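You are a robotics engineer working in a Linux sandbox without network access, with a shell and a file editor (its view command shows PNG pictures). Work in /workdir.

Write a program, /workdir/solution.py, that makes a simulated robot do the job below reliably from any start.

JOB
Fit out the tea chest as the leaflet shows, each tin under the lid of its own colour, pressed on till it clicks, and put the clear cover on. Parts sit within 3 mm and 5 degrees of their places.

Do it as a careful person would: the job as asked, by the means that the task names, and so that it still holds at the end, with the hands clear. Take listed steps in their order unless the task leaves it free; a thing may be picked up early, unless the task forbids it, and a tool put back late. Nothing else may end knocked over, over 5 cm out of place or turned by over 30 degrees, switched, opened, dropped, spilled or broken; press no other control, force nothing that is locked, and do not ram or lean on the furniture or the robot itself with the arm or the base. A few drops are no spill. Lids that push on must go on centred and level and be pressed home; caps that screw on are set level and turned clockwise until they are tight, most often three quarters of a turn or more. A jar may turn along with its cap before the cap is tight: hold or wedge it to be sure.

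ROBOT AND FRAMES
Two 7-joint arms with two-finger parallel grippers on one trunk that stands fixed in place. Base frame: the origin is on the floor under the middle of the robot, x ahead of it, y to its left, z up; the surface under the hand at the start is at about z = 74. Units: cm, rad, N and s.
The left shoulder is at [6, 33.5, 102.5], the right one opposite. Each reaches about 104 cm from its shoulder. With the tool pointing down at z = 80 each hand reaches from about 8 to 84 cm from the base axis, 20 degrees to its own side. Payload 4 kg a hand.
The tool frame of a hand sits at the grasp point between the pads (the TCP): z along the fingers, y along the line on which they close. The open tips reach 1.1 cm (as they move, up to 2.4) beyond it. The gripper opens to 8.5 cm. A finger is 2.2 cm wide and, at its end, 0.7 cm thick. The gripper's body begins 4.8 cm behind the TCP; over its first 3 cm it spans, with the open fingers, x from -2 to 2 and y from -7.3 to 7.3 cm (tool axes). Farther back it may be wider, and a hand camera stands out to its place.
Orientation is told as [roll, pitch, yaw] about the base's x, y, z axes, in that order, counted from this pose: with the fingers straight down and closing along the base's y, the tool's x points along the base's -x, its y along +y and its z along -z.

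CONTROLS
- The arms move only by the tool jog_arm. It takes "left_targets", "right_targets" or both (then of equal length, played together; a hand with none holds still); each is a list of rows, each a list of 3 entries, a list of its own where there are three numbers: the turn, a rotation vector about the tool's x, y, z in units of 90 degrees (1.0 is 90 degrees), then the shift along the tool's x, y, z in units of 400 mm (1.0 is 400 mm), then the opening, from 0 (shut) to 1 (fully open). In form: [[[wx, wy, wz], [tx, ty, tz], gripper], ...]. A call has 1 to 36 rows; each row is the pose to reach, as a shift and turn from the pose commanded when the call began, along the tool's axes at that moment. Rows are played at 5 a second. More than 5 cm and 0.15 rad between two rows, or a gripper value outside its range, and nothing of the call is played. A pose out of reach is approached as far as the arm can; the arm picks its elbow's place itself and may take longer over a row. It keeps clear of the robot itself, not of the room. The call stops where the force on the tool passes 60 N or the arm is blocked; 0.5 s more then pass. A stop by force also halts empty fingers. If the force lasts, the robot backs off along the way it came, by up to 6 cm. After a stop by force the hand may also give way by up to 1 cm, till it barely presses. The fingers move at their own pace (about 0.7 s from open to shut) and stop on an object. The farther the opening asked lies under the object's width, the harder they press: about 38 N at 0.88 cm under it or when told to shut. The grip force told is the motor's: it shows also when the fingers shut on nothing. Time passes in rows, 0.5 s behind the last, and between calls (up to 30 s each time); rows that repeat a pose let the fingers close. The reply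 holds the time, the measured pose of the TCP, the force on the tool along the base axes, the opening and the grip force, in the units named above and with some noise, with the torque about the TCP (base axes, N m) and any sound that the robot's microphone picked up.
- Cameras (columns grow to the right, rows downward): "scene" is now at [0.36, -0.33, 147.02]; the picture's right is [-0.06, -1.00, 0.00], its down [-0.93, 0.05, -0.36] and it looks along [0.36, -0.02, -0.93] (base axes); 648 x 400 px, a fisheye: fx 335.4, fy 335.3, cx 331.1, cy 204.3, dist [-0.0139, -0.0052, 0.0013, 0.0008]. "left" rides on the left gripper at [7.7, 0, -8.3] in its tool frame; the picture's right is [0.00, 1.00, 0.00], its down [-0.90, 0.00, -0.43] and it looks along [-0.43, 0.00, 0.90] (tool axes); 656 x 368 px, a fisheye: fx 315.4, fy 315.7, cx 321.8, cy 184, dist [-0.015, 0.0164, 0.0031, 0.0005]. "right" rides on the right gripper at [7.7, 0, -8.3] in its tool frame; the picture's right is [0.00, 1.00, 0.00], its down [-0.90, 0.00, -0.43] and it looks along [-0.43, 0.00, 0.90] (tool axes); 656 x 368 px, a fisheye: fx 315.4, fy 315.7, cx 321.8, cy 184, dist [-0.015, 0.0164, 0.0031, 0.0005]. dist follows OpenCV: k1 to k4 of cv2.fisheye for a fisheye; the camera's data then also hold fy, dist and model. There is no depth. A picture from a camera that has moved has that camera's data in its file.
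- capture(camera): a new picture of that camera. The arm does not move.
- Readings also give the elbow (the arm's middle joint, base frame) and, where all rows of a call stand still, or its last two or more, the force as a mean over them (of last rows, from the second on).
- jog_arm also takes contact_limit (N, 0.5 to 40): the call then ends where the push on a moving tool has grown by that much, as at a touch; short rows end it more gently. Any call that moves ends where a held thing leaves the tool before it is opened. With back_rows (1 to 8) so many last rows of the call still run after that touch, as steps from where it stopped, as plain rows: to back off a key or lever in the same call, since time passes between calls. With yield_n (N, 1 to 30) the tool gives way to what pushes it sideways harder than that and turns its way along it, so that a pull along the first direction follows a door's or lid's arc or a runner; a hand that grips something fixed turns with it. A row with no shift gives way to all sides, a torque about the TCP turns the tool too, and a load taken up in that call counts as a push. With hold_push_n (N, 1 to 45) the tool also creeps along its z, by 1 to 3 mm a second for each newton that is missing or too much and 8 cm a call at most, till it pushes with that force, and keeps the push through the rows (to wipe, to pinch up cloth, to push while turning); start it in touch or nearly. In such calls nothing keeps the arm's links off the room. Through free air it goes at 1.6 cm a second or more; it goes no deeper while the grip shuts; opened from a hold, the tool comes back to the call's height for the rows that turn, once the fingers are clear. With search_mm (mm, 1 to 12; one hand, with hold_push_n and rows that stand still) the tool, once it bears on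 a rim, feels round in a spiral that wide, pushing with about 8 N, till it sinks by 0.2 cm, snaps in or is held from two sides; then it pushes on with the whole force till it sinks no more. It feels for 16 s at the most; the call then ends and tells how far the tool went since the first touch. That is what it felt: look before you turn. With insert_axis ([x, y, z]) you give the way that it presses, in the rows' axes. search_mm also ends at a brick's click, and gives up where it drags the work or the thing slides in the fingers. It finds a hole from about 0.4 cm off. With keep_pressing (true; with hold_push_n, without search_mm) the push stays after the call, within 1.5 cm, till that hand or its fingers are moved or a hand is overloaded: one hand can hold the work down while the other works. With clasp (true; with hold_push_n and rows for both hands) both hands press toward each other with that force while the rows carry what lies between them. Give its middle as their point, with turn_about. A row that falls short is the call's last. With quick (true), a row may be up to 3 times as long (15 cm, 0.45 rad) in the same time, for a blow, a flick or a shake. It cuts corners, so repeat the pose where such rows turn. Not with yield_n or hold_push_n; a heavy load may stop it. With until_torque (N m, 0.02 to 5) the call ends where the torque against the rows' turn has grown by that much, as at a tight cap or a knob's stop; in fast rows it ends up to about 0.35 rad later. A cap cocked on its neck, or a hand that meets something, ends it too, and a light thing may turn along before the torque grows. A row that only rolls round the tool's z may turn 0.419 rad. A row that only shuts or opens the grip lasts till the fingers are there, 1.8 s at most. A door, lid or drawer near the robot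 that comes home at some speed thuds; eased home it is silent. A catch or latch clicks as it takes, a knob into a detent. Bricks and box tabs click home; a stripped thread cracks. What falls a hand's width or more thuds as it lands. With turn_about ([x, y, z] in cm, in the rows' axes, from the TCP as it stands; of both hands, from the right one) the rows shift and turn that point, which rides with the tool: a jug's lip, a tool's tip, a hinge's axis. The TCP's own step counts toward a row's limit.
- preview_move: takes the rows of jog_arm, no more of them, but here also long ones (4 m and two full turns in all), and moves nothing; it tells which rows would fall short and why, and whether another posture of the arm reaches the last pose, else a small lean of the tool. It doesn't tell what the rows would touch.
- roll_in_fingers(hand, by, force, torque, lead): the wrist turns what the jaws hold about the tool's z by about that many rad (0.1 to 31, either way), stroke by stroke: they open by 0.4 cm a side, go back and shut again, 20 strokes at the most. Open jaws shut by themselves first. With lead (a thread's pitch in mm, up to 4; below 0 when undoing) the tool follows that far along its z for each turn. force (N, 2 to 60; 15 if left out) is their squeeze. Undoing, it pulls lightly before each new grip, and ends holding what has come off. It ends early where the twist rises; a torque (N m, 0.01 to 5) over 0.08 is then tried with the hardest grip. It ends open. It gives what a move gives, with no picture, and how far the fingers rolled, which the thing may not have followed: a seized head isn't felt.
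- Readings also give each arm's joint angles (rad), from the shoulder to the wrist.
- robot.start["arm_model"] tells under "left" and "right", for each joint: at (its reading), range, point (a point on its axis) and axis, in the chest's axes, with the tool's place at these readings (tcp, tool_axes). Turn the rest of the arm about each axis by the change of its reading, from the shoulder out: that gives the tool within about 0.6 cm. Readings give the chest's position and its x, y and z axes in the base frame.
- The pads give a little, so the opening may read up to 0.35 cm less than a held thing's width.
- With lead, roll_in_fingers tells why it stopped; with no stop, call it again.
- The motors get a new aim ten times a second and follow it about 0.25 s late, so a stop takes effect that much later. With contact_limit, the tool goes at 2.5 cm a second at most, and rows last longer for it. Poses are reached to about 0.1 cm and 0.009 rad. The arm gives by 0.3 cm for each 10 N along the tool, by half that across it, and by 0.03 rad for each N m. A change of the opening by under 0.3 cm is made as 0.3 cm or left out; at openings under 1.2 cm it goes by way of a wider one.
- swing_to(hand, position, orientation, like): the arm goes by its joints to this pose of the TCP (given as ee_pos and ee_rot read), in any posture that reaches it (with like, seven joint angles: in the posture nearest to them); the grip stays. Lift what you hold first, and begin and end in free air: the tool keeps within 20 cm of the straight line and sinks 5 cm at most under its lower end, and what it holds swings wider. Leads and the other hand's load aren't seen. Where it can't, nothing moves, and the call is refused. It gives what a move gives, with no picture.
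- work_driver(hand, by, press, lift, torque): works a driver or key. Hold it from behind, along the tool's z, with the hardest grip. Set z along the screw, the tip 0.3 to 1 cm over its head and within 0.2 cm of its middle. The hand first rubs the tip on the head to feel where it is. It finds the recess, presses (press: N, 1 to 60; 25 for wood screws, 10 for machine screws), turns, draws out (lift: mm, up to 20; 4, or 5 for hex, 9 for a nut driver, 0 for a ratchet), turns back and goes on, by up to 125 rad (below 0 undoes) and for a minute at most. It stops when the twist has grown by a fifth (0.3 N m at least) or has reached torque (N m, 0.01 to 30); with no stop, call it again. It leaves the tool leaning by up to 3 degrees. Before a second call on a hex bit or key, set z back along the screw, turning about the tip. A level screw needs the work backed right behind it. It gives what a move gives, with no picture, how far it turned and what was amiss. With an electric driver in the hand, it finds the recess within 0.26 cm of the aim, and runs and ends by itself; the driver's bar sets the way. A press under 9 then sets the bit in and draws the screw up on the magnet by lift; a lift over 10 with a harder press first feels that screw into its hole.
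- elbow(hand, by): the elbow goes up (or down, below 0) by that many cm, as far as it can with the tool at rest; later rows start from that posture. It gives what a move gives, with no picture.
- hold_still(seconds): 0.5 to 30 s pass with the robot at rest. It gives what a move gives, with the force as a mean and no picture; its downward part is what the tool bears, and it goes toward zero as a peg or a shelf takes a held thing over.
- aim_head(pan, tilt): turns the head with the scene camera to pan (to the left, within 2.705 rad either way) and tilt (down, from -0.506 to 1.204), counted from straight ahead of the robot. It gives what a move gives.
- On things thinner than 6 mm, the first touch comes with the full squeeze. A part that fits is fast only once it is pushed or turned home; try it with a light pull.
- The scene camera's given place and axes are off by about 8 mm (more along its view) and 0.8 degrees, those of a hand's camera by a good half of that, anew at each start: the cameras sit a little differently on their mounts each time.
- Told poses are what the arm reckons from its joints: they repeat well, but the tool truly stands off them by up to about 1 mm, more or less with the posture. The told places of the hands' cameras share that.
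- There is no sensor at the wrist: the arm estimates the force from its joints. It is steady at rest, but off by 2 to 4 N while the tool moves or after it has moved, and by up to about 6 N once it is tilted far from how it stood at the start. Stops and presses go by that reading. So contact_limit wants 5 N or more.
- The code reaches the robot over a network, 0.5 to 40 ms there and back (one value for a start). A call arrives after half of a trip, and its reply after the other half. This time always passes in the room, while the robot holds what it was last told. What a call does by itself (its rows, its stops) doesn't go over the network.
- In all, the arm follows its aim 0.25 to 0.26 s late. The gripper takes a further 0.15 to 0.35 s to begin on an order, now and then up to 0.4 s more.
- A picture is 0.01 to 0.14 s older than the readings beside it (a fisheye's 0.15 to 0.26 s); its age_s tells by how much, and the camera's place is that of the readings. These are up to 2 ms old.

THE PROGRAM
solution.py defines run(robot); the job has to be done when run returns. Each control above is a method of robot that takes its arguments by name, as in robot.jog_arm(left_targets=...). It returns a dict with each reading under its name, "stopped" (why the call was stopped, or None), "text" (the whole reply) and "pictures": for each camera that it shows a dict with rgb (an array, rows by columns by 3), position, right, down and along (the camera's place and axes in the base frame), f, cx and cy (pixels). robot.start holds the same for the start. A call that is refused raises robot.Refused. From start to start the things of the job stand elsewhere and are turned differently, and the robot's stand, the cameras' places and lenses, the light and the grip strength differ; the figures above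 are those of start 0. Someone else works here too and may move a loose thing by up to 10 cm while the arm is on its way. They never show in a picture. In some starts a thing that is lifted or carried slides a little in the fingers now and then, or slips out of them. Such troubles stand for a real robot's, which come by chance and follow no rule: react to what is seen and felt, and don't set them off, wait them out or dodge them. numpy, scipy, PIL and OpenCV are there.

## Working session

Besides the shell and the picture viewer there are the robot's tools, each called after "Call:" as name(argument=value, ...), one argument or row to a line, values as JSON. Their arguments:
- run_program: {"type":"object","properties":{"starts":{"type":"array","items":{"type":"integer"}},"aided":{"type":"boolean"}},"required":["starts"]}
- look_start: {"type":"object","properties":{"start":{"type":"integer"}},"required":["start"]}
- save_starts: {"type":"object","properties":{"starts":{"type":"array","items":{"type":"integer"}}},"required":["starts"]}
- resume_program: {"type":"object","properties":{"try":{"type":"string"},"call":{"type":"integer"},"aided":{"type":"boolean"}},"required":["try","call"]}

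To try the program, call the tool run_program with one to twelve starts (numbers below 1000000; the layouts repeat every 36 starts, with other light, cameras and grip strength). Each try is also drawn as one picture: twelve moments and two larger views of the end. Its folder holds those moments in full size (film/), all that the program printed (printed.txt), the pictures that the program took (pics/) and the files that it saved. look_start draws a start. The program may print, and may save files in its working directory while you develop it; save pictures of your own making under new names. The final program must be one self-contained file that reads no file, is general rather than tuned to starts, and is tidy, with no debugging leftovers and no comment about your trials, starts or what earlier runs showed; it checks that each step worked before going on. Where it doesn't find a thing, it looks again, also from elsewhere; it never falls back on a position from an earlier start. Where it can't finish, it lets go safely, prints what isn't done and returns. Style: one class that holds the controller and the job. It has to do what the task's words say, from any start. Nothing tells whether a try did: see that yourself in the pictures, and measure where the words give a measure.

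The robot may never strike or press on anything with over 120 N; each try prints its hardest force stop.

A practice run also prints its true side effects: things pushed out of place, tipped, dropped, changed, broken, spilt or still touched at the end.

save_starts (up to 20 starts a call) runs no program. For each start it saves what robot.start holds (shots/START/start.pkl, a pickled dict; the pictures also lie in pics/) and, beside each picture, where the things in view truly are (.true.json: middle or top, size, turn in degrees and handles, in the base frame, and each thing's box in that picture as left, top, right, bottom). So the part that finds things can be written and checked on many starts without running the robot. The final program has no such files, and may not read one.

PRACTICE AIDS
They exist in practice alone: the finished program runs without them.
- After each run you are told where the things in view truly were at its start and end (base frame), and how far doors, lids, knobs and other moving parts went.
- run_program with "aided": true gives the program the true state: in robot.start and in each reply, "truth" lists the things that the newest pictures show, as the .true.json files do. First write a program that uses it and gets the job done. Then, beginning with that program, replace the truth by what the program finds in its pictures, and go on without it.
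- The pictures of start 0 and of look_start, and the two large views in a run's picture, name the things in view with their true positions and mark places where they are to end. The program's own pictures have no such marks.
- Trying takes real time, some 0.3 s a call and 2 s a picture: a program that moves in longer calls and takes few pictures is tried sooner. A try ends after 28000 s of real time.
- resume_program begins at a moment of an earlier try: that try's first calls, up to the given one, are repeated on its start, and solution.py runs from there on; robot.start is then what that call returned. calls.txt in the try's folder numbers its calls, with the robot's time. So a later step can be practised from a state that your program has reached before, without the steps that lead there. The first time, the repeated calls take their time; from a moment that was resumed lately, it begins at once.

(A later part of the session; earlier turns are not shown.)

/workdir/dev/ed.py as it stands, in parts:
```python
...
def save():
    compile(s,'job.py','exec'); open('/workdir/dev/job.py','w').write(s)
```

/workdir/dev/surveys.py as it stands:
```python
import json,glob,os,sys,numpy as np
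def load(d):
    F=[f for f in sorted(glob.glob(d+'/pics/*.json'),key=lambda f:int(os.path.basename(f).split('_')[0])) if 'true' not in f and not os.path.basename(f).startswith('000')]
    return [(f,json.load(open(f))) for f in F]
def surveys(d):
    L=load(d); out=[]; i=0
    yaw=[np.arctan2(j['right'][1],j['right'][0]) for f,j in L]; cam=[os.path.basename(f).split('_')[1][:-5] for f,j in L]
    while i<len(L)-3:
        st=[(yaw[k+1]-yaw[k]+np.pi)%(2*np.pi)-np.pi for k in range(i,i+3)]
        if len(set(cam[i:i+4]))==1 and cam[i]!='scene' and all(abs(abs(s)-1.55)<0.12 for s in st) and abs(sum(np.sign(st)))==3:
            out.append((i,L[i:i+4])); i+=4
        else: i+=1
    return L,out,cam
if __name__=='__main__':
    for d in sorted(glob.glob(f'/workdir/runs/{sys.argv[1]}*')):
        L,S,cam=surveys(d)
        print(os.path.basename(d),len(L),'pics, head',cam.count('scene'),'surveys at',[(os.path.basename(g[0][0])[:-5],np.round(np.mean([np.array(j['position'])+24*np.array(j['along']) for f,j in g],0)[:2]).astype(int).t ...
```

View /tmp/a.png

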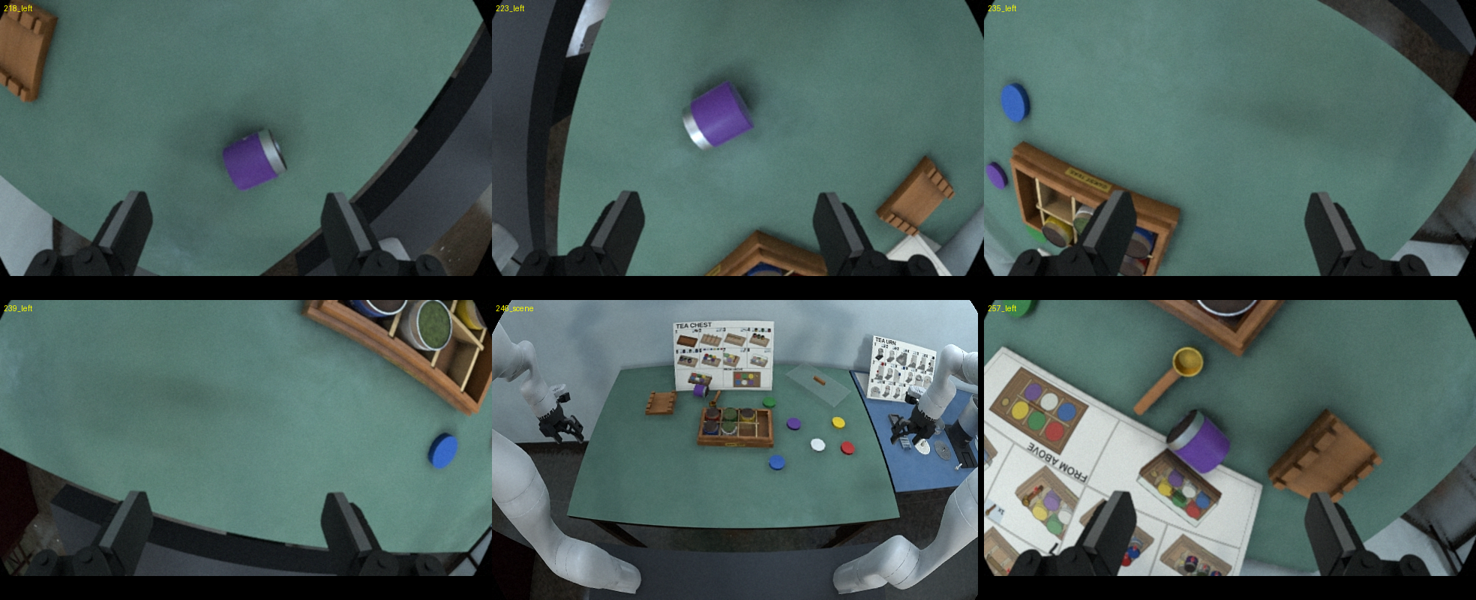

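Call:
run_program(
  starts=[1020,1021,1022,1023,1024,1025,1026,1027,1028,1029,1030,1031],
  aided=false,
)

```text
start 1020: the program ran to its end; ended at 694 s after 378 calls; force stops 0; side effects: none; picture: runs/052_start1020/film.png
truly, at the start (base frame, cm): tea chest middle [56.2, 3.8, 76.1], turned -85.0 degrees; short divider middle [66.0, 32.0, 77.5], turned -90.0 degrees; short divider middle [69.0, 32.0, 77.5], turned -90.0 degrees; short divider middle [72.0, 32.0, 77.5], turned -90.0 degrees; long divider middle [75.0, 32.0, 77.5], turned -90.0 degrees; red tea tin middle [46.6, 24.8, 76.6], turned 26.0 degrees; green tea tin middle [55.9, 38.6, 76.6], turned -88.0 degrees; yellow tea tin middle [56.3, 50.4, 76.6], turned -135.0 degrees; blue tea tin middle [37.6, 32.7, 76.6], turned -52.0 degrees; white tea tin middle [66.2, 50.9, 76.6], turned 3.0 degrees; purple tea tin middle [71.2, 12.1, 76.6], turned 83.0 degrees; tea scoop middle [36.5, 10.6, 75.1], turned 75.0 degrees; clear chest cover middle [78.9, -36.1, 77.0], turned 63.0 degrees; red tin lid middle [43.5, -36.2, 74.6], turned -72.0 degrees; green tin lid middle [52.5, -29.7, 74.6], turned 128.0 degrees; yellow tin lid middle [72.8, -6.1, 74.6], turned 94.0 degrees
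truly, at the end (base frame, cm): tea chest middle [56.2, 3.8, 76.1], turned -85.0 degrees; short divider middle [55.6, 9.4, 76.4], turned -175.0 degrees; short divider middle [56.3, 2.9, 76.4], turned -175.0 degrees; short divider middle [56.9, -3.6, 76.4], turned -175.0 degrees; long divider middle [56.0, 5.7, 76.4], turned -84.0 degrees; red tea tin middle [58.6, 12.9, 77.3], turned 18.0 degrees; green tea tin middle [59.3, 6.4, 77.3], turned -129.0 degrees; yellow tea tin middle [59.9, 0.0, 77.3], turned 171.0 degrees; blue tea tin middle [52.3, 12.2, 77.3], turned -72.0 degrees; white tea tin middle [52.9, 5.8, 77.3], turned -36.0 degrees; purple tea tin middle [53.5, -0.6, 77.3], turned 73.0 degrees; tea scoop middle [57.1, -6.4, 75.8], turned -84.0 degrees; clear chest cover middle [56.2, 3.8, 79.8], turned 95.0 degrees; red tin lid middle [58.6, 12.9, 79.6], turned -25.0 degrees; green tin lid middle [59.3, 6.4, 79.6], turned 155.0 degrees; yellow tin lid middle [59.9, 0.0, 79.6], turned 102.0 degrees
The tea chest is fitted out.

start 1021: the program ran to its end; ended at 874 s after 451 calls; force stops 0; side effects: none; picture: runs/052_start1021/film.png
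truly, at the start (base frame, cm): tea chest middle [51.0, 2.3, 76.1], turned 174.0 degrees; short divider middle [67.1, 22.3, 77.5], turned -88.0 degrees; short divider middle [70.1, 22.4, 77.5], turned -88.0 degrees; short divider middle [73.1, 22.5, 77.5], turned -88.0 degrees; long divider middle [76.1, 22.6, 77.5], turned -88.0 degrees; red tea tin middle [50.8, 23.4, 76.6], turned -69.0 degrees; green tea tin middle [31.6, 40.5, 76.6], turned 10.0 degrees; yellow tea tin middle [55.5, 33.0, 76.6], turned -72.0 degrees; blue tea tin middle [57.4, 41.6, 76.6], turned 8.0 degrees; white tea tin middle [44.6, 37.1, 76.6], turned 101.0 degrees; purple tea tin middle [56.4, 50.0, 76.6], turned -99.0 degrees; tea scoop middle [71.0, 6.6, 75.1], turned 165.0 degrees; clear chest cover middle [79.4, -33.0, 77.0], turned 14.0 degrees; red tin lid middle [42.6, -38.6, 74.6], turned -58.0 degrees; green tin lid middle [52.8, -29.9, 74.6], turned 3.0 degrees; yellow tin lid middle [67.2, -13.1, 74.6], turned -13.0 degrees
truly, at the end (base frame, cm): tea chest middle [51.0, 2.3, 76.1], turned 174.0 degrees; short divider middle [56.6, 1.7, 76.4], turned -96.0 degrees; short divider middle [50.1, 2.4, 76.4], turned -96.0 degrees; short divider middle [43.7, 3.1, 76.4], turned -96.0 degrees; long divider middle [52.9, 2.1, 76.4], turned 174.0 degrees; red tea tin middle [59.4, -1.9, 77.3], turned -98.0 degrees; green tea tin middle [53.0, -1.2, 77.3], turned -47.0 degrees; yellow tea tin middle [46.4, -0.5, 77.3], turned -105.0 degrees; blue tea tin middle [60.2, 4.6, 77.3], turned -25.0 degrees; white tea tin middle [53.8, 5.2, 77.3], turned 120.0 degrees; purple tea tin middle [47.2, 6.0, 77.3], turned -149.0 degrees; tea scoop middle [40.9, 3.4, 75.8], turned 174.0 degrees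; clear chest cover middle [50.9, 2.3, 79.8], turned -7.0 degrees; red tin lid middle [59.4, -1.9, 79.7], turned -16.0 degrees; green tin lid middle [53.0, -1.2, 79.6], turned 36.0 degrees; yellow tin lid middle [46.4, -0.5, 79.6], turned 12.0 degrees
The tea chest is fitted out.

start 1022: the program ran to its end; ended at 666 s after 366 calls; force stops 0; side effects: none; picture: runs/052_start1022/film.png
truly, at the start (base frame, cm): tea chest middle [44.7, -1.8, 76.1], turned -180.0 degrees; short divider middle [66.0, 22.0, 77.5], turned -90.0 degrees; short divider middle [69.0, 22.0, 77.5], turned -90.0 degrees; short divider middle [72.0, 22.0, 77.5], turned -90.0 degrees; long divider middle [75.0, 22.0, 77.5], turned -90.0 degrees; red tea tin middle [29.3, 17.9, 76.6], turned 60.0 degrees; green tea tin middle [65.6, 2.6, 76.6], turned -105.0 degrees; yellow tea tin middle [84.1, 23.9, 76.6], turned -13.0 degrees; blue tea tin middle [59.1, 39.2, 76.6], turned 20.0 degrees; white tea tin middle [51.7, 13.8, 76.6], turned 12.0 degrees; purple tea tin middle [67.4, 37.7, 76.6], turned 95.0 degrees; tea scoop middle [68.7, -10.3, 75.1], turned -153.0 degrees; clear chest cover middle [70.9, -44.1, 77.0], turned -91.0 degrees; red tin lid middle [46.4, -48.0, 74.6], turned 54.0 degrees; green tin lid middle [57.0, -52.2, 74.6], turned -83.0 degrees; yellow tin lid middle [50.9, -26.1, 74.6], turned -34.0 degrees
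truly, at the end (base frame, cm): tea chest middle [44.7, -1.8, 76.1], turned -180.0 degrees; short divider middle [50.2, -1.8, 76.4], turned -90.0 degrees; short divider middle [43.7, -1.8, 76.4], turned -90.0 degrees; short divider middle [37.2, -1.8, 76.4], turned -90.0 degrees; long divider middle [46.4, -1.8, 76.4], turned -180.0 degrees; red tea tin middle [53.5, -5.1, 77.3], turned 50.0 degrees; green tea tin middle [47.0, -4.9, 77.3], turned -115.0 degrees; yellow tea tin middle [40.5, -5.0, 77.3], turned -51.0 degrees; blue tea tin middle [53.6, 1.5, 77.3], turned -16.0 degrees; white tea tin middle [47.1, 1.5, 77.3], turned -3.0 degrees; purple tea tin middle [40.5, 1.4, 77.3], turned 48.0 degrees; tea scoop middle [34.5, -1.7, 75.8], turned -180.0 degrees; clear chest cover middle [44.6, -1.8, 79.8], turned -180.0 degrees; red tin lid middle [53.5, -5.1, 79.6], turned 109.0 degrees; green tin lid middle [47.0, -4.9, 79.6], turned -33.0 degrees; yellow tin lid middle [40.5, -5.0, 79.6], turned -9.0 degrees
The tea chest is fitted out.

start 1023: the program ran to its end; ended at 669 s after 366 calls; force stops 0; side effects: none; picture: runs/052_start1023/film.png
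truly, at the start (base frame, cm): tea chest middle [57.2, 0.5, 76.1], turned -90.0 degrees; short divider middle [66.7, 31.8, 77.5], turned -87.0 degrees; short divider middle [69.7, 32.0, 77.5], turned -87.0 degrees; short divider middle [72.7, 32.2, 77.5], turned -87.0 degrees; long divider middle [75.7, 32.3, 77.5], turned -87.0 degrees; red tea tin middle [51.7, 44.8, 76.6], turned -28.0 degrees; green tea tin middle [47.9, 31.6, 76.6], turned 13.0 degrees; yellow tea tin middle [75.0, 49.2, 76.6], turned -130.0 degrees; blue tea tin middle [35.2, 23.5, 76.6], turned 4.0 degrees; white tea tin middle [48.6, 20.3, 76.6], turned -111.0 degrees; purple tea tin middle [58.4, 32.8, 76.6], turned 42.0 degrees; tea scoop middle [61.4, 20.5, 75.1], turned -70.0 degrees; clear chest cover middle [78.6, -37.6, 77.0], turned 122.0 degrees; red tin lid middle [50.7, -44.2, 74.6], turned 44.0 degrees; green tin lid middle [54.7, -34.7, 74.6], turned 100.0 degrees; yellow tin lid middle [72.5, -13.3, 74.6], turned -106.0 degrees
truly, at the end (base frame, cm): tea chest middle [57.2, 0.5, 76.1], turned -90.0 degrees; short divider middle [57.2, 6.0, 76.4], turned 180.0 degrees; short divider middle [57.2, -0.5, 76.4], turned 180.0 degrees; short divider middle [57.2, -7.0, 76.4], turned 180.0 degrees; long divider middle [57.3, 2.3, 76.4], turned -90.0 degrees; red tea tin middle [60.7, 9.4, 77.3], turned -66.0 degrees; green tea tin middle [60.6, 2.8, 77.3], turned -11.0 degrees; yellow tea tin middle [60.6, -3.6, 77.3], turned 179.0 degrees; blue tea tin middle [54.0, 9.4, 77.3], turned -7.0 degrees; white tea tin middle [54.0, 2.8, 77.3], turned -127.0 degrees; purple tea tin middle [54.1, -3.7, 77.3], turned 4.0 degrees; tea scoop middle [57.2, -9.7, 75.8], turned -90.0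 degrees; clear chest cover middle [57.3, 0.4, 79.8], turned 90.0 degrees; red tin lid middle [60.7, 9.4, 79.6], turned 98.0 degrees; green tin lid middle [60.6, 2.8, 79.6], turned 132.0 degrees; yellow tin lid middle [60.6, -3.6, 79.6], turned -126.0 degrees
The tea chest is fitted out.

start 1024: the program ran to its end; ended at 1536 s after 618 calls; force stops 0; side effects: none; picture: runs/052_start1024/film.png
truly, at the start (base frame, cm): tea chest middle [59.1, 1.9, 76.1], turned -92.0 degrees; short divider middle [63.3, 35.6, 77.5], turned -73.0 degrees; short divider middle [66.2, 36.5, 77.5], turned -73.0 degrees; short divider middle [69.0, 37.4, 77.5], turned -73.0 degrees; long divider middle [71.9, 38.3, 77.5], turned -73.0 degrees; red tea tin middle [41.7, 35.8, 76.6], turned 43.0 degrees; green tea tin middle [37.2, 20.8, 76.6], turned -25.0 degrees; yellow tea tin middle [55.1, 39.4, 76.6], turned -28.0 degrees; blue tea tin middle [51.1, 22.4, 76.6], turned -134.0 degrees; white tea tin middle [50.2, 31.0, 76.6], turned 88.0 degrees; purple tea tin middle [60.7, 51.9, 76.6], turned 9.0 degrees; tea scoop middle [72.6, 8.4, 75.1], turned -24.0 degrees; clear chest cover middle [77.1, -36.3, 77.0], turned -53.0 degrees; red tin lid middle [55.6, -31.9, 74.6], turned 77.0 degrees; green tin lid middle [53.6, -45.8, 74.6], turned -178.0 degrees; yellow tin lid middle [40.6, -14.2, 74.6], turned -151.0 degrees
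truly, at the end (base frame, cm): tea chest middle [59.1, 1.9, 76.1], turned -92.0 degrees; short divider middle [59.2, 7.5, 76.4], turned 178.0 degrees; short divider middle [59.0, 1.0, 76.4], turned 178.0 degrees; short divider middle [58.9, -5.5, 76.4], turned -2.0 degrees; long divider middle [59.2, 3.7, 76.4], turned -92.0 degrees; red tea tin middle [62.7, 10.7, 77.3], turned 15.0 degrees; green tea tin middle [62.6, 4.2, 77.3], turned -30.0 degrees; yellow tea tin middle [62.3, -2.3, 77.3], turned -67.0 degrees; blue tea tin middle [56.2, 10.8, 77.3], turned -144.0 degrees; white tea tin middle [56.1, 4.4, 77.3], turned 58.0 degrees; purple tea tin middle [55.7, -2.1, 77.3], turned -52.0 degrees; tea scoop middle [58.8, -8.3, 75.8], turned -92.0 degrees; clear chest cover middle [59.2, 1.9, 79.8], turned -92.0 degrees; red tin lid middle [62.7, 10.7, 79.7], turned 124.0 degrees; green tin lid middle [62.6, 4.2, 79.7], turned -137.0 degrees; yellow tin lid middle [62.3, -2.3, 79.6], turned -157.0 degrees
The tea chest is fitted out.

start 1025: the program ran to its end; ended at 698 s after 390 calls; force stops 0; side effects: none; picture: runs/052_start1025/film.png
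truly, at the start (base frame, cm): tea chest middle [57.3, -7.8, 76.1], turned -87.0 degrees; short divider middle [66.0, 22.0, 77.5], turned -90.0 degrees; short divider middle [69.0, 22.0, 77.5], turned -90.0 degrees; short divider middle [72.0, 22.0, 77.5], turned -90.0 degrees; long divider middle [75.0, 22.0, 77.5], turned -90.0 degrees; red tea tin middle [57.6, 28.2, 76.6], turned 165.0 degrees; green tea tin middle [43.8, 30.6, 76.6], turned -50.0 degrees; yellow tea tin middle [35.3, 5.0, 76.6], turned -178.0 degrees; blue tea tin middle [52.2, 41.4, 76.6], turned -53.0 degrees; white tea tin middle [50.0, 16.3, 76.6], turned -59.0 degrees; purple tea tin middle [64.3, 37.1, 76.6], turned -146.0 degrees; tea scoop middle [72.4, -5.4, 75.1], turned 178.0 degrees; clear chest cover middle [75.1, -47.0, 77.0], turned -92.0 degrees; red tin lid middle [37.8, -15.6, 74.6], turned 48.0 degrees; green tin lid middle [71.7, -25.1, 74.6], turned 89.0 degrees; yellow tin lid middle [42.4, 3.8, 74.6], turned 87.0 degrees
truly, at the end (base frame, cm): tea chest middle [57.3, -7.8, 76.1], turned -87.0 degrees; short divider middle [57.0, -2.3, 76.4], turned -177.0 degrees; short divider middle [57.4, -8.8, 76.4], turned -177.0 degrees; short divider middle [57.7, -15.3, 76.4], turned -177.0 degrees; long divider middle [57.3, -6.1, 76.4], turned -87.0 degrees; red tea tin middle [60.1, 1.2, 77.3], turned 139.0 degrees; green tea tin middle [60.5, -5.3, 77.3], turned -73.0 degrees; yellow tea tin middle [60.8, -11.8, 77.3], turned 147.0 degrees; blue tea tin middle [53.7, 0.9, 77.3], turned -90.0 degrees; white tea tin middle [54.0, -5.7, 77.3], turned -77.0 degrees; purple tea tin middle [54.3, -12.1, 77.3], turned 175.0 degrees; tea scoop middle [57.8, -18.0, 75.8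], turned -87.0 degrees; clear chest cover middle [57.3, -7.9, 79.8], turned -87.0 degrees; red tin lid middle [60.1, 1.2, 79.6], turned 56.0 degrees; green tin lid middle [60.5, -5.3, 79.6], turned 66.0 degrees; yellow tin lid middle [60.8, -11.8, 79.6], turned 94.0 degrees
The tea chest is fitted out.

start 1026: the program ran to its end; ended at 955 s after 480 calls; force stops 0; side effects: none; picture: runs/052_start1026/film.png
truly, at the start (base frame, cm): tea chest middle [57.5, 2.0, 76.1], turned -90.0 degrees; short divider middle [59.7, 33.4, 77.5], turned -84.0 degrees; short divider middle [62.7, 33.7, 77.5], turned -84.0 degrees; short divider middle [65.7, 34.0, 77.5], turned -84.0 degrees; long divider middle [68.7, 34.3, 77.5], turned -84.0 degrees; red tea tin middle [33.3, 42.1, 76.6], turned -41.0 degrees; green tea tin middle [40.6, 2.6, 76.6], turned -29.0 degrees; yellow tea tin middle [29.4, 14.1, 76.6], turned 61.0 degrees; blue tea tin middle [41.1, 24.6, 76.6], turned 51.0 degrees; white tea tin middle [54.0, 21.0, 76.6], turned 14.0 degrees; purple tea tin middle [51.7, 37.3, 76.6], turned -90.0 degrees; tea scoop middle [70.3, 3.8, 75.1], turned -165.0 degrees; clear chest cover middle [73.0, -42.4, 77.0], turned -174.0 degrees; red tin lid middle [51.8, -26.7, 74.6], turned -64.0 degrees; green tin lid middle [44.0, -47.9, 74.6], turned 145.0 degrees; yellow tin lid middle [57.6, -16.7, 74.6], turned 89.0 degrees
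truly, at the end (base frame, cm): tea chest middle [57.5, 2.0, 76.1], turned -90.0 degrees; short divider middle [57.5, 7.6, 76.4], turned -180.0 degrees; short divider middle [57.6, 1.1, 76.4], turned -180.0 degrees; short divider middle [57.6, -5.4, 76.4], turned 180.0 degrees; long divider middle [57.6, 3.9, 76.4], turned -90.0 degrees; red tea tin middle [60.8, 10.9, 77.3], turned -79.0 degrees; green tea tin middle [60.9, 4.3, 77.3], turned -12.0 degrees; yellow tea tin middle [60.8, -2.2, 77.3], turned 69.0 degrees; blue tea tin middle [54.4, 10.8, 77.3], turned 46.0 degrees; white tea tin middle [54.2, 4.2, 77.3], turned 0.0 degrees; purple tea tin middle [54.4, -2.2, 77.3], turned -135.0 degrees; tea scoop middle [57.4, -8.2, 75.8], turned -90.0 degrees; clear chest cover middle [57.6, 2.0, 79.8], turned -90.0 degrees; red tin lid middle [60.8, 10.9, 79.6], turned -32.0 degrees; green tin lid middle [60.9, 4.3, 79.6], turned -166.0 degrees; yellow tin lid middle [60.8, -2.2, 79.6], turned 105.0 degrees
The tea chest is fitted out.

start 1027: the program ran to its end; ended at 673 s after 370 calls; force stops 0; side effects: none; picture: runs/052_start1027/film.png
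truly, at the start (base frame, cm): tea chest middle [58.2, 13.8, 76.1], turned -88.0 degrees; short divider middle [66.0, 42.0, 77.5], turned -90.0 degrees; short divider middle [69.0, 42.0, 77.5], turned -90.0 degrees; short divider middle [72.0, 42.0, 77.5], turned -90.0 degrees; long divider middle [75.0, 42.0, 77.5], turned -90.0 degrees; red tea tin middle [42.4, 23.1, 76.6], turned 89.0 degrees; green tea tin middle [52.6, 44.2, 76.6], turned 118.0 degrees; yellow tea tin middle [61.2, 57.3, 76.6], turned -130.0 degrees; blue tea tin middle [33.5, 50.7, 76.6], turned -37.0 degrees; white tea tin middle [57.6, 32.9, 76.6], turned -85.0 degrees; purple tea tin middle [32.8, 39.6, 76.6], turned 60.0 degrees; tea scoop middle [39.7, 5.8, 75.1], turned -74.0 degrees; clear chest cover middle [77.8, -25.1, 77.0], turned -179.0 degrees; red tin lid middle [43.1, -13.0, 74.6], turned 98.0 degrees; green tin lid middle [58.3, -28.3, 74.6], turned 175.0 degrees; yellow tin lid middle [40.3, -30.3, 74.6], turned -127.0 degrees
truly, at the end (base frame, cm): tea chest middle [58.2, 13.8, 76.1], turned -88.0 degrees; short divider middle [58.0, 19.4, 76.4], turned -178.0 degrees; short divider middle [58.2, 12.9, 76.4], turned -179.0 degrees; short divider middle [58.3, 6.4, 76.4], turned -179.0 degrees; long divider middle [58.1, 15.7, 76.4], turned -89.0 degrees; red tea tin middle [61.3, 22.8, 77.3], turned 90.0 degrees; green tea tin middle [61.5, 16.2, 77.3], turned 89.0 degrees; yellow tea tin middle [61.5, 9.8, 77.3], turned 174.0 degrees; blue tea tin middle [54.8, 22.6, 77.3], turned -88.0 degrees; white tea tin middle [54.9, 16.0, 77.3], turned -108.0 degrees; purple tea tin middle [55.2, 9.5, 77.3], turned 16.0 degrees; tea scoop middle [58.4, 3.7, 75.8], turned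 -88.0 degrees; clear chest cover middle [58.2, 13.8, 79.8], turned -88.0 degrees; red tin lid middle [61.3, 22.8, 79.6], turned 131.0 degrees; green tin lid middle [61.5, 16.2, 79.6], turned -158.0 degrees; yellow tin lid middle [61.5, 9.8, 79.7], turned -93.0 degrees
The tea chest is fitted out.

start 1028: the program ran to its end; ended at 656 s after 366 calls; force stops 0; side effects: none; picture: runs/052_start1028/film.png
truly, at the start (base frame, cm): tea chest middle [50.5, 8.9, 76.1], turned -3.0 degrees; short divider middle [64.4, 37.0, 77.5], turned -100.0 degrees; short divider middle [67.4, 36.5, 77.5], turned -100.0 degrees; short divider middle [70.3, 36.0, 77.5], turned -100.0 degrees; long divider middle [73.3, 35.5, 77.5], turned -100.0 degrees; red tea tin middle [71.7, 13.0, 76.6], turned -153.0 degrees; green tea tin middle [76.8, 51.8, 76.6], turned -142.0 degrees; yellow tea tin middle [46.9, 27.3, 76.6], turned 2.0 degrees; blue tea tin middle [66.3, 23.6, 76.6], turned 97.0 degrees; white tea tin middle [56.3, 25.5, 76.6], turned 71.0 degrees; purple tea tin middle [32.8, 31.2, 76.6], turned 114.0 degrees; tea scoop middle [61.9, -9.6, 75.1], turned -26.0 degrees; clear chest cover middle [76.6, -35.1, 77.0], turned -42.0 degrees; red tin lid middle [43.5, -15.2, 74.6], turned 67.0 degrees; green tin lid middle [52.8, -33.8, 74.6], turned 96.0 degrees; yellow tin lid middle [48.6, -5.7, 74.6], turned -142.0 degrees
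truly, at the end (base frame, cm): tea chest middle [50.5, 8.9, 76.1], turned -3.0 degrees; short divider middle [45.0, 9.2, 76.4], turned -93.0 degrees; short divider middle [51.4, 8.8, 76.4], turned -93.0 degrees; short divider middle [57.9, 8.6, 76.4], turned -93.0 degrees; long divider middle [48.7, 9.0, 76.4], turned -3.0 degrees; red tea tin middle [41.8, 12.6, 77.3], turned -174.0 degrees; yellow tea tin middle [54.9, 12.0, 77.3], turned -13.0 degrees; blue tea tin middle [41.6, 6.1, 77.3], turned 75.0 degrees; white tea tin middle [48.1, 5.8, 77.3], turned 41.0 degrees; purple tea tin middle [54.5, 5.6, 77.3], turned 90.0 degrees; tea scoop middle [60.6, 8.5, 75.8], turned -3.0 degrees; clear chest cover middle [50.5, 8.9, 79.8], turned -3.0 degrees; red tin lid middle [41.8, 12.6, 79.6], turned 92.0 degrees; green tin lid middle [48.4, 12.3, 79.6], turned 148.0 degrees; yellow tin lid middle [54.9, 12.0, 79.6], turned -146.0 degrees; blue tin lid middle [41.6, 6.1, 79.6], turned -179.0 degrees
The tea chest is fitted out.

start 1029: the program ran to its end; ended at 730 s after 391 calls; force stops 0; side effects: none; picture: runs/052_start1029/film.png
truly, at the start (base frame, cm): tea chest middle [43.0, 12.9, 76.1], turned 77.0 degrees; short divider middle [65.6, 46.2, 77.5], turned -90.0 degrees; short divider middle [68.6, 46.2, 77.5], turned -90.0 degrees; short divider middle [71.6, 46.2, 77.5], turned -90.0 degrees; long divider middle [74.6, 46.2, 77.5], turned -90.0 degrees; red tea tin middle [53.1, 47.8, 76.6], turned -175.0 degrees; green tea tin middle [64.2, 62.1, 76.6], turned -35.0 degrees; yellow tea tin middle [38.4, 33.1, 76.6], turned 68.0 degrees; blue tea tin middle [34.9, 49.6, 76.6], turned -143.0 degrees; white tea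 tin middle [50.8, 37.6, 76.6], turned -114.0 degrees; purple tea tin middle [68.9, 33.1, 76.6], turned 157.0 degrees; tea scoop middle [67.8, 16.3, 75.1], turned 34.0 degrees; clear chest cover middle [84.8, -24.8, 77.0], turned -111.0 degrees; red tin lid middle [59.6, 0.7, 74.6], turned -51.0 degrees; green tin lid middle [50.1, -20.4, 74.6], turned 175.0 degrees; yellow tin lid middle [68.8, -1.1, 74.6], turned -3.0 degrees
truly, at the end (base frame, cm): tea chest middle [43.0, 12.8, 76.1], turned 77.0 degrees; short divider middle [41.7, 7.3, 76.4], turned 167.0 degrees; short divider middle [43.2, 13.7, 76.4], turned 167.0 degrees; short divider middle [44.7, 20.0, 76.4], turned 167.0 degrees; long divider middle [42.6, 10.9, 76.4], turned 77.0 degrees; red tea tin middle [37.8, 5.0, 77.3], turned 131.0 degrees; green tea tin middle [39.4, 11.3, 77.3], turned -89.0 degrees; yellow tea tin middle [41.0, 17.6, 77.3], turned 27.0 degrees; blue tea tin middle [44.2, 3.5, 77.3], turned 152.0 degrees; white tea tin middle [45.6, 9.7, 77.3], turned -153.0 degrees; purple tea tin middle [47.3, 16.1, 77.3], turned 134.0 degrees; tea scoop middle [45.5, 22.7, 75.8], turned 77.0 degrees; clear chest cover middle [43.1, 12.9, 79.8], turned -103.0 degrees; red tin lid middle [37.8, 5.0, 79.6], turned -58.0 degrees; green tin lid middle [39.4, 11.3, 79.6], turned -153.0 degrees; yellow tin lid middle [41.0, 17.6, 79.7], turned 33.0 degrees
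The tea chest is fitted out.

start 1030: the program ran to its end; ended at 709 s after 399 calls; force stops 0; side effects: none; picture: runs/052_start1030/film.png
truly, at the start (base frame, cm): tea chest middle [57.5, 7.0, 76.1], turned -90.0 degrees; short divider middle [65.3, 38.0, 77.5], turned -92.0 degrees; short divider middle [68.3, 38.0, 77.5], turned -92.0 degrees; short divider middle [71.3, 37.9, 77.5], turned -92.0 degrees; long divider middle [74.3, 37.8, 77.5], turned -92.0 degrees; red tea tin middle [66.0, 25.9, 76.6], turned 81.0 degrees; green tea tin middle [48.1, 34.3, 76.6], turned -113.0 degrees; yellow tea tin middle [82.7, 38.2, 76.6], turned 108.0 degrees; blue tea tin middle [43.3, 11.4, 76.6], turned 105.0 degrees; white tea tin middle [46.9, 57.0, 76.6], turned 177.0 degrees; purple tea tin middle [57.8, 39.1, 76.6], turned -66.0 degrees; tea scoop middle [71.7, 12.9, 75.1], turned -145.0 degrees; clear chest cover middle [78.7, -35.5, 77.0], turned 162.0 degrees; red tin lid middle [29.4, -24.0, 74.6], turned 28.0 degrees; green tin lid middle [64.9, -12.5, 74.6], turned 129.0 degrees; yellow tin lid middle [54.0, -12.8, 74.6], turned 123.0 degrees
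truly, at the end (base frame, cm): tea chest middle [57.5, 7.0, 76.1], turned -90.0 degrees; short divider middle [57.5, 12.5, 76.4], turned 180.0 degrees; short divider middle [57.5, 6.0, 76.4], turned 180.0 degrees; short divider middle [57.5, -0.5, 76.4], turned 180.0 degrees; long divider middle [57.6, 8.8, 76.4], turned -90.0 degrees; red tea tin middle [60.8, 15.8, 77.3], turned 69.0 degrees; green tea tin middle [60.8, 9.4, 77.3], turned -132.0 degrees; yellow tea tin middle [60.7, 2.8, 77.3], turned 70.0 degrees; blue tea tin middle [54.3, 15.9, 77.3], turned 117.0 degrees; white tea tin middle [54.2, 9.4, 77.3], turned 125.0 degrees; purple tea tin middle [54.3, 2.8, 77.3], turned -104.0 degrees; tea scoop middle [57.6, -3.2, 75.8], turned -90.0 degrees; clear chest cover middle [57.5, 7.0, 79.8], turned -90.0 degrees; red tin lid middle [60.8, 15.8, 79.6], turned 67.0 degrees; green tin lid middle [60.8, 9.4, 79.6], turned 110.0 degrees; yellow tin lid middle [60.7, 2.8, 79.6], turned 112.0 degrees
The tea chest is fitted out.

start 1031: the program ran to its end; ended at 730 s after 412 calls; force stops 0; side effects: none; picture: runs/052_start1031/film.png
truly, at the start (base frame, cm): tea chest middle [57.5, 2.0, 76.1], turned -90.0 degrees; short divider middle [56.9, 34.8, 77.5], turned -90.0 degrees; short divider middle [59.9, 34.8, 77.5], turned -90.0 degrees; short divider middle [62.9, 34.8, 77.5], turned -90.0 degrees; long divider middle [65.9, 34.8, 77.5], turned -90.0 degrees; red tea tin middle [70.7, 17.2, 76.6], turned -26.0 degrees; green tea tin middle [41.0, 26.6, 76.6], turned -69.0 degrees; yellow tea tin middle [50.5, 33.2, 76.6], turned -9.0 degrees; blue tea tin middle [56.4, 21.4, 76.6], turned -77.0 degrees; white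 tea tin middle [39.2, 36.2, 76.6], turned 136.0 degrees; purple tea tin middle [50.9, 47.8, 76.6], turned 142.0 degrees; tea scoop middle [72.8, 4.6, 75.1], turned 135.0 degrees; clear chest cover middle [83.8, -33.3, 77.0], turned 74.0 degrees; red tin lid middle [40.1, -6.3, 74.6], turned 104.0 degrees; green tin lid middle [39.8, -40.8, 74.6], turned 149.0 degrees; yellow tin lid middle [44.4, 3.2, 74.6], turned -166.0 degrees
truly, at the end (base frame, cm): tea chest middle [57.5, 2.0, 76.1], turned -90.0 degrees; short divider middle [57.5, 7.7, 76.4], turned 180.0 degrees; short divider middle [57.5, 1.2, 76.4], turned -180.0 degrees; short divider middle [57.5, -5.3, 76.4], turned 180.0 degrees; long divider middle [57.6, 4.0, 76.4], turned -90.0 degrees; red tea tin middle [60.8, 10.9, 77.3], turned -36.0 degrees; green tea tin middle [60.7, 4.3, 77.3], turned -88.0 degrees; yellow tea tin middle [60.9, -2.2, 77.3], turned -36.0 degrees; blue tea tin middle [54.3, 10.9, 77.3], turned -81.0 degrees; white tea tin middle [54.3, 4.4, 77.3], turned 110.0 degrees; purple tea tin middle [54.3, -2.2, 77.3], turned 88.0 degrees; tea scoop middle [57.5, -8.1, 75.8], turned -90.0 degrees; clear chest cover middle [57.5, 2.1, 79.8], turned 90.0 degrees; red tin lid middle [60.8, 10.9, 79.6], turned 104.0 degrees; green tin lid middle [60.7, 4.3, 79.6], turned -160.0 degrees; yellow tin lid middle [60.9, -2.2, 79.6], turned 174.0 degrees
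The tea chest is fitted out.
```

```bash
cd /workdir; python3 - <<'E'
s=open('dev/end040.py').read()
head,tail=s.split('D={')[0],'N="s1'+s.split('N="s1')[1]
D='''D={
1020:"56.2 3.8 -85|55.6 9.4 56.3 2.9 56.9 -3.6 56.0 5.7 58.6 12.9 59.3 6.4 59.9 0.0 52.3 12.2 52.9 5.8 53.5 -0.6 57.1 -6.4 56.2 3.8|-175 -175 -175 -84 -84 95",
1021:"51.0 2.3 174|56.6 1.7 50.1 2.4 43.7 3.1 52.9 2.1 59.4 -1.9 53.0 -1.2 46.4 -0.5 60.2 4.6 53.8 5.2 47.2 6.0 40.9 3.4 50.9 2.3|-96 -96 -96 174 174 -7",
1022:"44.7 -1.8 -180|50.2 -1.8 43.7 -1.8 37.2 -1.8 46.4 -1.8 53.5 -5.1 47.0 -4.9 40.5 -5.0 53.6 1.5 47.1 1.5 40.5 1.4 34.5 -1.7 44.6 -1.8|-90 -90 -90 -180 -180 -180",
1023:"57.2 0.5 -90|57.2 6.0 57.2 -0.5 57.2 -7.0 57.3 2.3 60.7 9.4 60.6 2.8 60.6 -3.6 54.0 9.4 54.0 2.8 54.1 -3.7 57.2 -9.7 57.3 0.4|180 180 180 -90 -90 90",
1024:"59.1 1.9 -92|59.2 7.5 59.0 1.0 58.9 -5.5 59.2 3.7 62.7 10.7 62.6 4.2 62.3 -2.3 56.2 10.8 56.1 4.4 55.7 -2.1 58.8 -8.3 59.2 1.9|178 178 -2 -92 -92 -92",
1025:"57.3 -7.8 -87|57.0 -2.3 57.4 -8.8 57.7 -15.3 57.3 -6.1 60.1 1.2 60.5 -5.3 60.8 -11.8 53.7 0.9 54.0 -5.7 54.3 -12.1 57.8 -18.0 57.3 -7.9|-177 -177 -177 -87 -87 -87",
1026:"57.5 2.0 -90|57.5 7.6 57.6 1.1 57.6 -5.4 57.6 3.9 60.8 10.9 60.9 4.3 60.8 -2.2 54.4 10.8 54.2 4.2 54.4 -2.2 57.4 -8.2 57.6 2.0|-180 -180 180 -90 -90 -90",
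1027:"58.2 13.8 -88|58.0 19.4 58.2 12.9 58.3 6.4 58.1 15.7 61.3 22.8 61.5 16.2 61.5 9.8 54.8 22.6 54.9 16.0 55.2 9.5 58.4 3.7 58.2 13.8|-178 -179 -179 -89 -88 -88",
1028:"50.5 8.9 -3|45.0 9.2 51.4 8.8 57.9 8.6 48.7 9.0 41.8 12.6 48.4 12.3 54.9 12.0 41.6 6.1 48.1 5.8 54.5 5.6 60.6 8.5 50.5 8.9|-93 -93 -93 -3 -3 -3",
1029:"43.0 12.8 77|41.7 7.3 43.2 13.7 44.7 20.0 42.6 10.9 37.8 5.0 39.4 11.3 41.0 17.6 44.2 3.5 45.6 9.7 47.3 16.1 45.5 22.7 43.1 12.9|167 167 167 77 77 -103",
1030:"57.5 7.0 -90|57.5 12.5 57.5 6.0 57.5 -0.5 57.6 8.8 60.8 15.8 60.8 9.4 60.7 2.8 54.3 15.9 54.2 9.4 54.3 2.8 57.6 -3.2 57.5 7.0|180 180 180 -90 -90 -90",
1031:"57.5 2.0 -90|57.5 7.7 57.5 1.2 57.5 -5.3 57.6 4.0 60.8 10.9 60.7 4.3 60.9 -2.2 54.3 10.9 54.3 4.4 54.3 -2.2 57.5 -8.1 57.5 2.1|180 -180 180 -90 -90 90"}
'''
open('dev/end052.py','w').write(head+D+tail)
E
python3 dev/end052.py; python3 dev/surveys.py 052
python3 - <<'E'
from PIL import Image
import glob
ims=[]
for s in range(1020,1032):
    fs=sorted(glob.glob(f'/workdir/runs/052_start{s}/pics/*.png'))
    ims.append(Image.open(fs[-1]).convert('RGB'))
W,H=656,368
sheet=Image.new('RGB',(3*W,4*H))
for i,im in enumerate(ims): sheet.paste(im,((i%3)*W,(i//3)*H))
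sheet.resize((1476,1104)).save('/tmp/end052.png')
E
```

```text
1020 ['purple 1.8mm', 'blue 1.7mm'] max turn 1.0 scoop turn 1.0
1021 ['white 1.5mm', 'yellow 1.3mm'] max turn 1.0 scoop turn 0.0
1022 ['green 1.6mm', 'long 1.5mm'] max turn 0.0 scoop turn 0.0
1023 ['red 2.5mm', 'green 1.6mm'] max turn 0.0 scoop turn 0.0
1024 ['green 1.8mm', 'white 1.7mm'] max turn 0.0 scoop turn 0.0
1025 ['long 1.8mm', 's2 1.1mm'] max turn 0.0 scoop turn 0.0
1026 ['white 1.6mm', 'blue 1.6mm'] max turn 0.0 scoop turn 0.0
1027 ['blue 1.7mm', 'red 1.7mm'] max turn 1.0 scoop turn 0.0
1028 ['purple 1.6mm', 'scoop 1.4mm'] max turn 0.0 scoop turn 0.0
1029 ['yellow 2.3mm', 'scoop 2.2mm'] max turn 0.0 scoop turn 0.0
1030 ['long 1.1mm', 'scoop 1.1mm'] max turn 0.0 scoop turn 0.0
1031 ['long 1.8mm', 'yellow 1.6mm'] max turn 0.0 scoop turn 0.0
052_start1020 90 pics, head 1 surveys at [('400_right', [56, 4])] 
052_start1021 107 pics, head 1 surveys at [('197_left', [52, 12]), ('207_left', [62, 16]), ('235_left', [34, 20]), ('475_left', [51, 2])] 
052_start1022 88 pics, head 1 surveys at [('388_right', [45, -2])] 
052_start1023 88 pics, head 1 surveys at [('386_left', [57, 0])] 
052_start1024 157 pics, head 1 surveys at [('067_left', [65, 31]), ('083_left', [67, 37]), ('100_left', [67, 37]), ('114_left', [69, 29]), ('129_left', [67, 36]), ('145_left', [67, 36]), ('159_left', [69, 28]), ('174_left', [67, 35]), ('189_left', [66, 35]), ('203_left', [66, 27]), ('231_right', [31, -1]), ('270_left', [59, 1]), ('300_right', [31, -3]), ('643_left', [59, 2])] 
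052_start1025 92 pics, head 1 surveys at [('410_left', [57, -8])] 
052_start1026 117 pics, head 1 surveys at [('109_left', [67, 30]), ('119_left', [77, 36]), ('149_right', [39, -18]), ('188_left', [48, 26]), ('506_left', [57, 2])] 
052_start1027 91 pics, head 1 surveys at [('391_right', [58, 14])] 
052_start1028 89 pics, head 1 surveys at [('387_right', [50, 9])] 
052_start1029 93 pics, head 1 surveys at [('414_left', [43, 13])] 
052_start1030 94 pics, head 1 surveys at [('421_left', [57, 7])] 
052_start1031 97 pics, head 1 surveys at [('435_left', [57, 2])] 
```

View /tmp/end052.png

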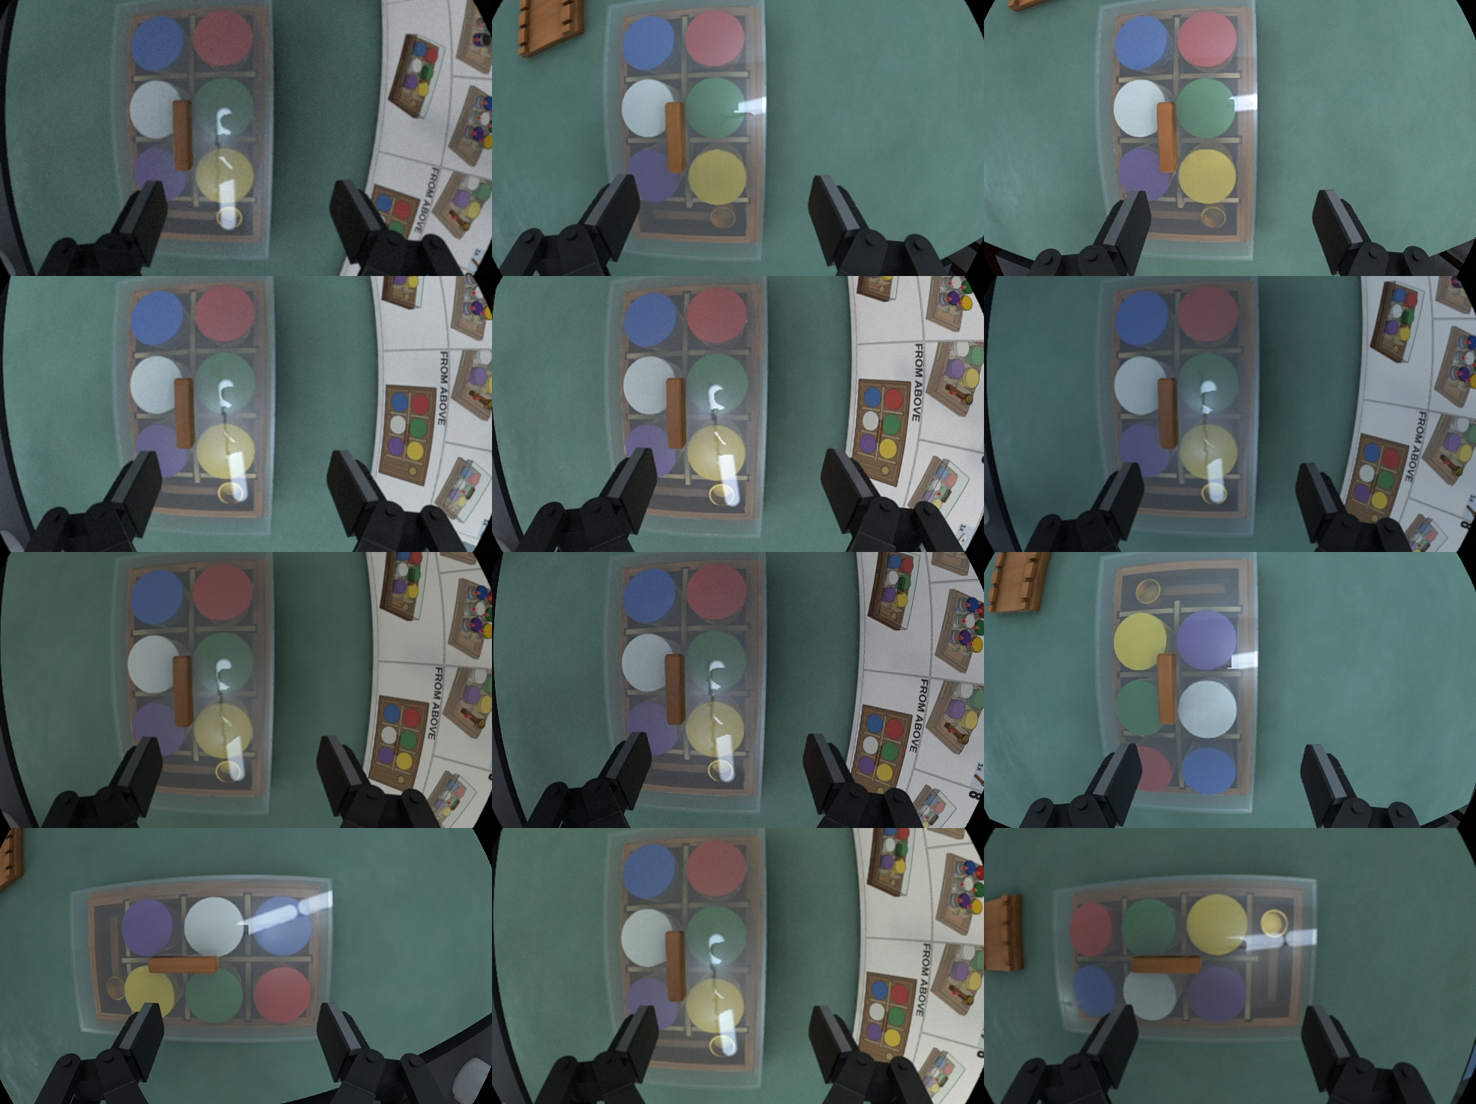

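```bash
cd /workdir; python3 - <<'E'
from PIL import Image, ImageDraw
import glob
L=['067_left','083_left','100_left','114_left','129_left','145_left','159_left','174_left','189_left','203_left','231_right','270_left']
W,H=656,368
sheet=Image.new('RGB',(3*W,4*H))
for i,n in enumerate(L):
    im=Image.open(f'runs/052_start1024/pics/{n}.png').convert('RGB'); ImageDraw.Draw(im).text((5,5),n,fill='yellow'); sheet.paste(im,((i%3)*W,(i//3)*H))
sheet.save('/tmp/a.png')
E
ls runs/052_start1024/pics | grep png | sed -n 10,80p | sed 's/.png//' | tr '\n' ' '
```

```text
026_left 029_left 031_left 034_left 036_left 044_left 051_left 054_left 057_left 067_left 069_left 072_left 074_left 083_left 086_left 088_left 090_left 100_left 102_left 104_left 107_left 114_left 117_left 119_left 121_left 129_left 132_left 134_left 136_left 145_left 147_left 150_left 152_left 159_left 161_left 163_left 166_left 174_left 176_left 178_left 180_left 189_left 191_left 193_left 195_left 203_left 205_left 207_left 209_left 231_right 233_right 235_right 237_right 241_left 249_left 251_left 253_left 255_left 257_left 259_left 261_left 263_left 265_left 267_left 270_left 272_left 274_left 276_left 300_right 302_right 304_right 
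```

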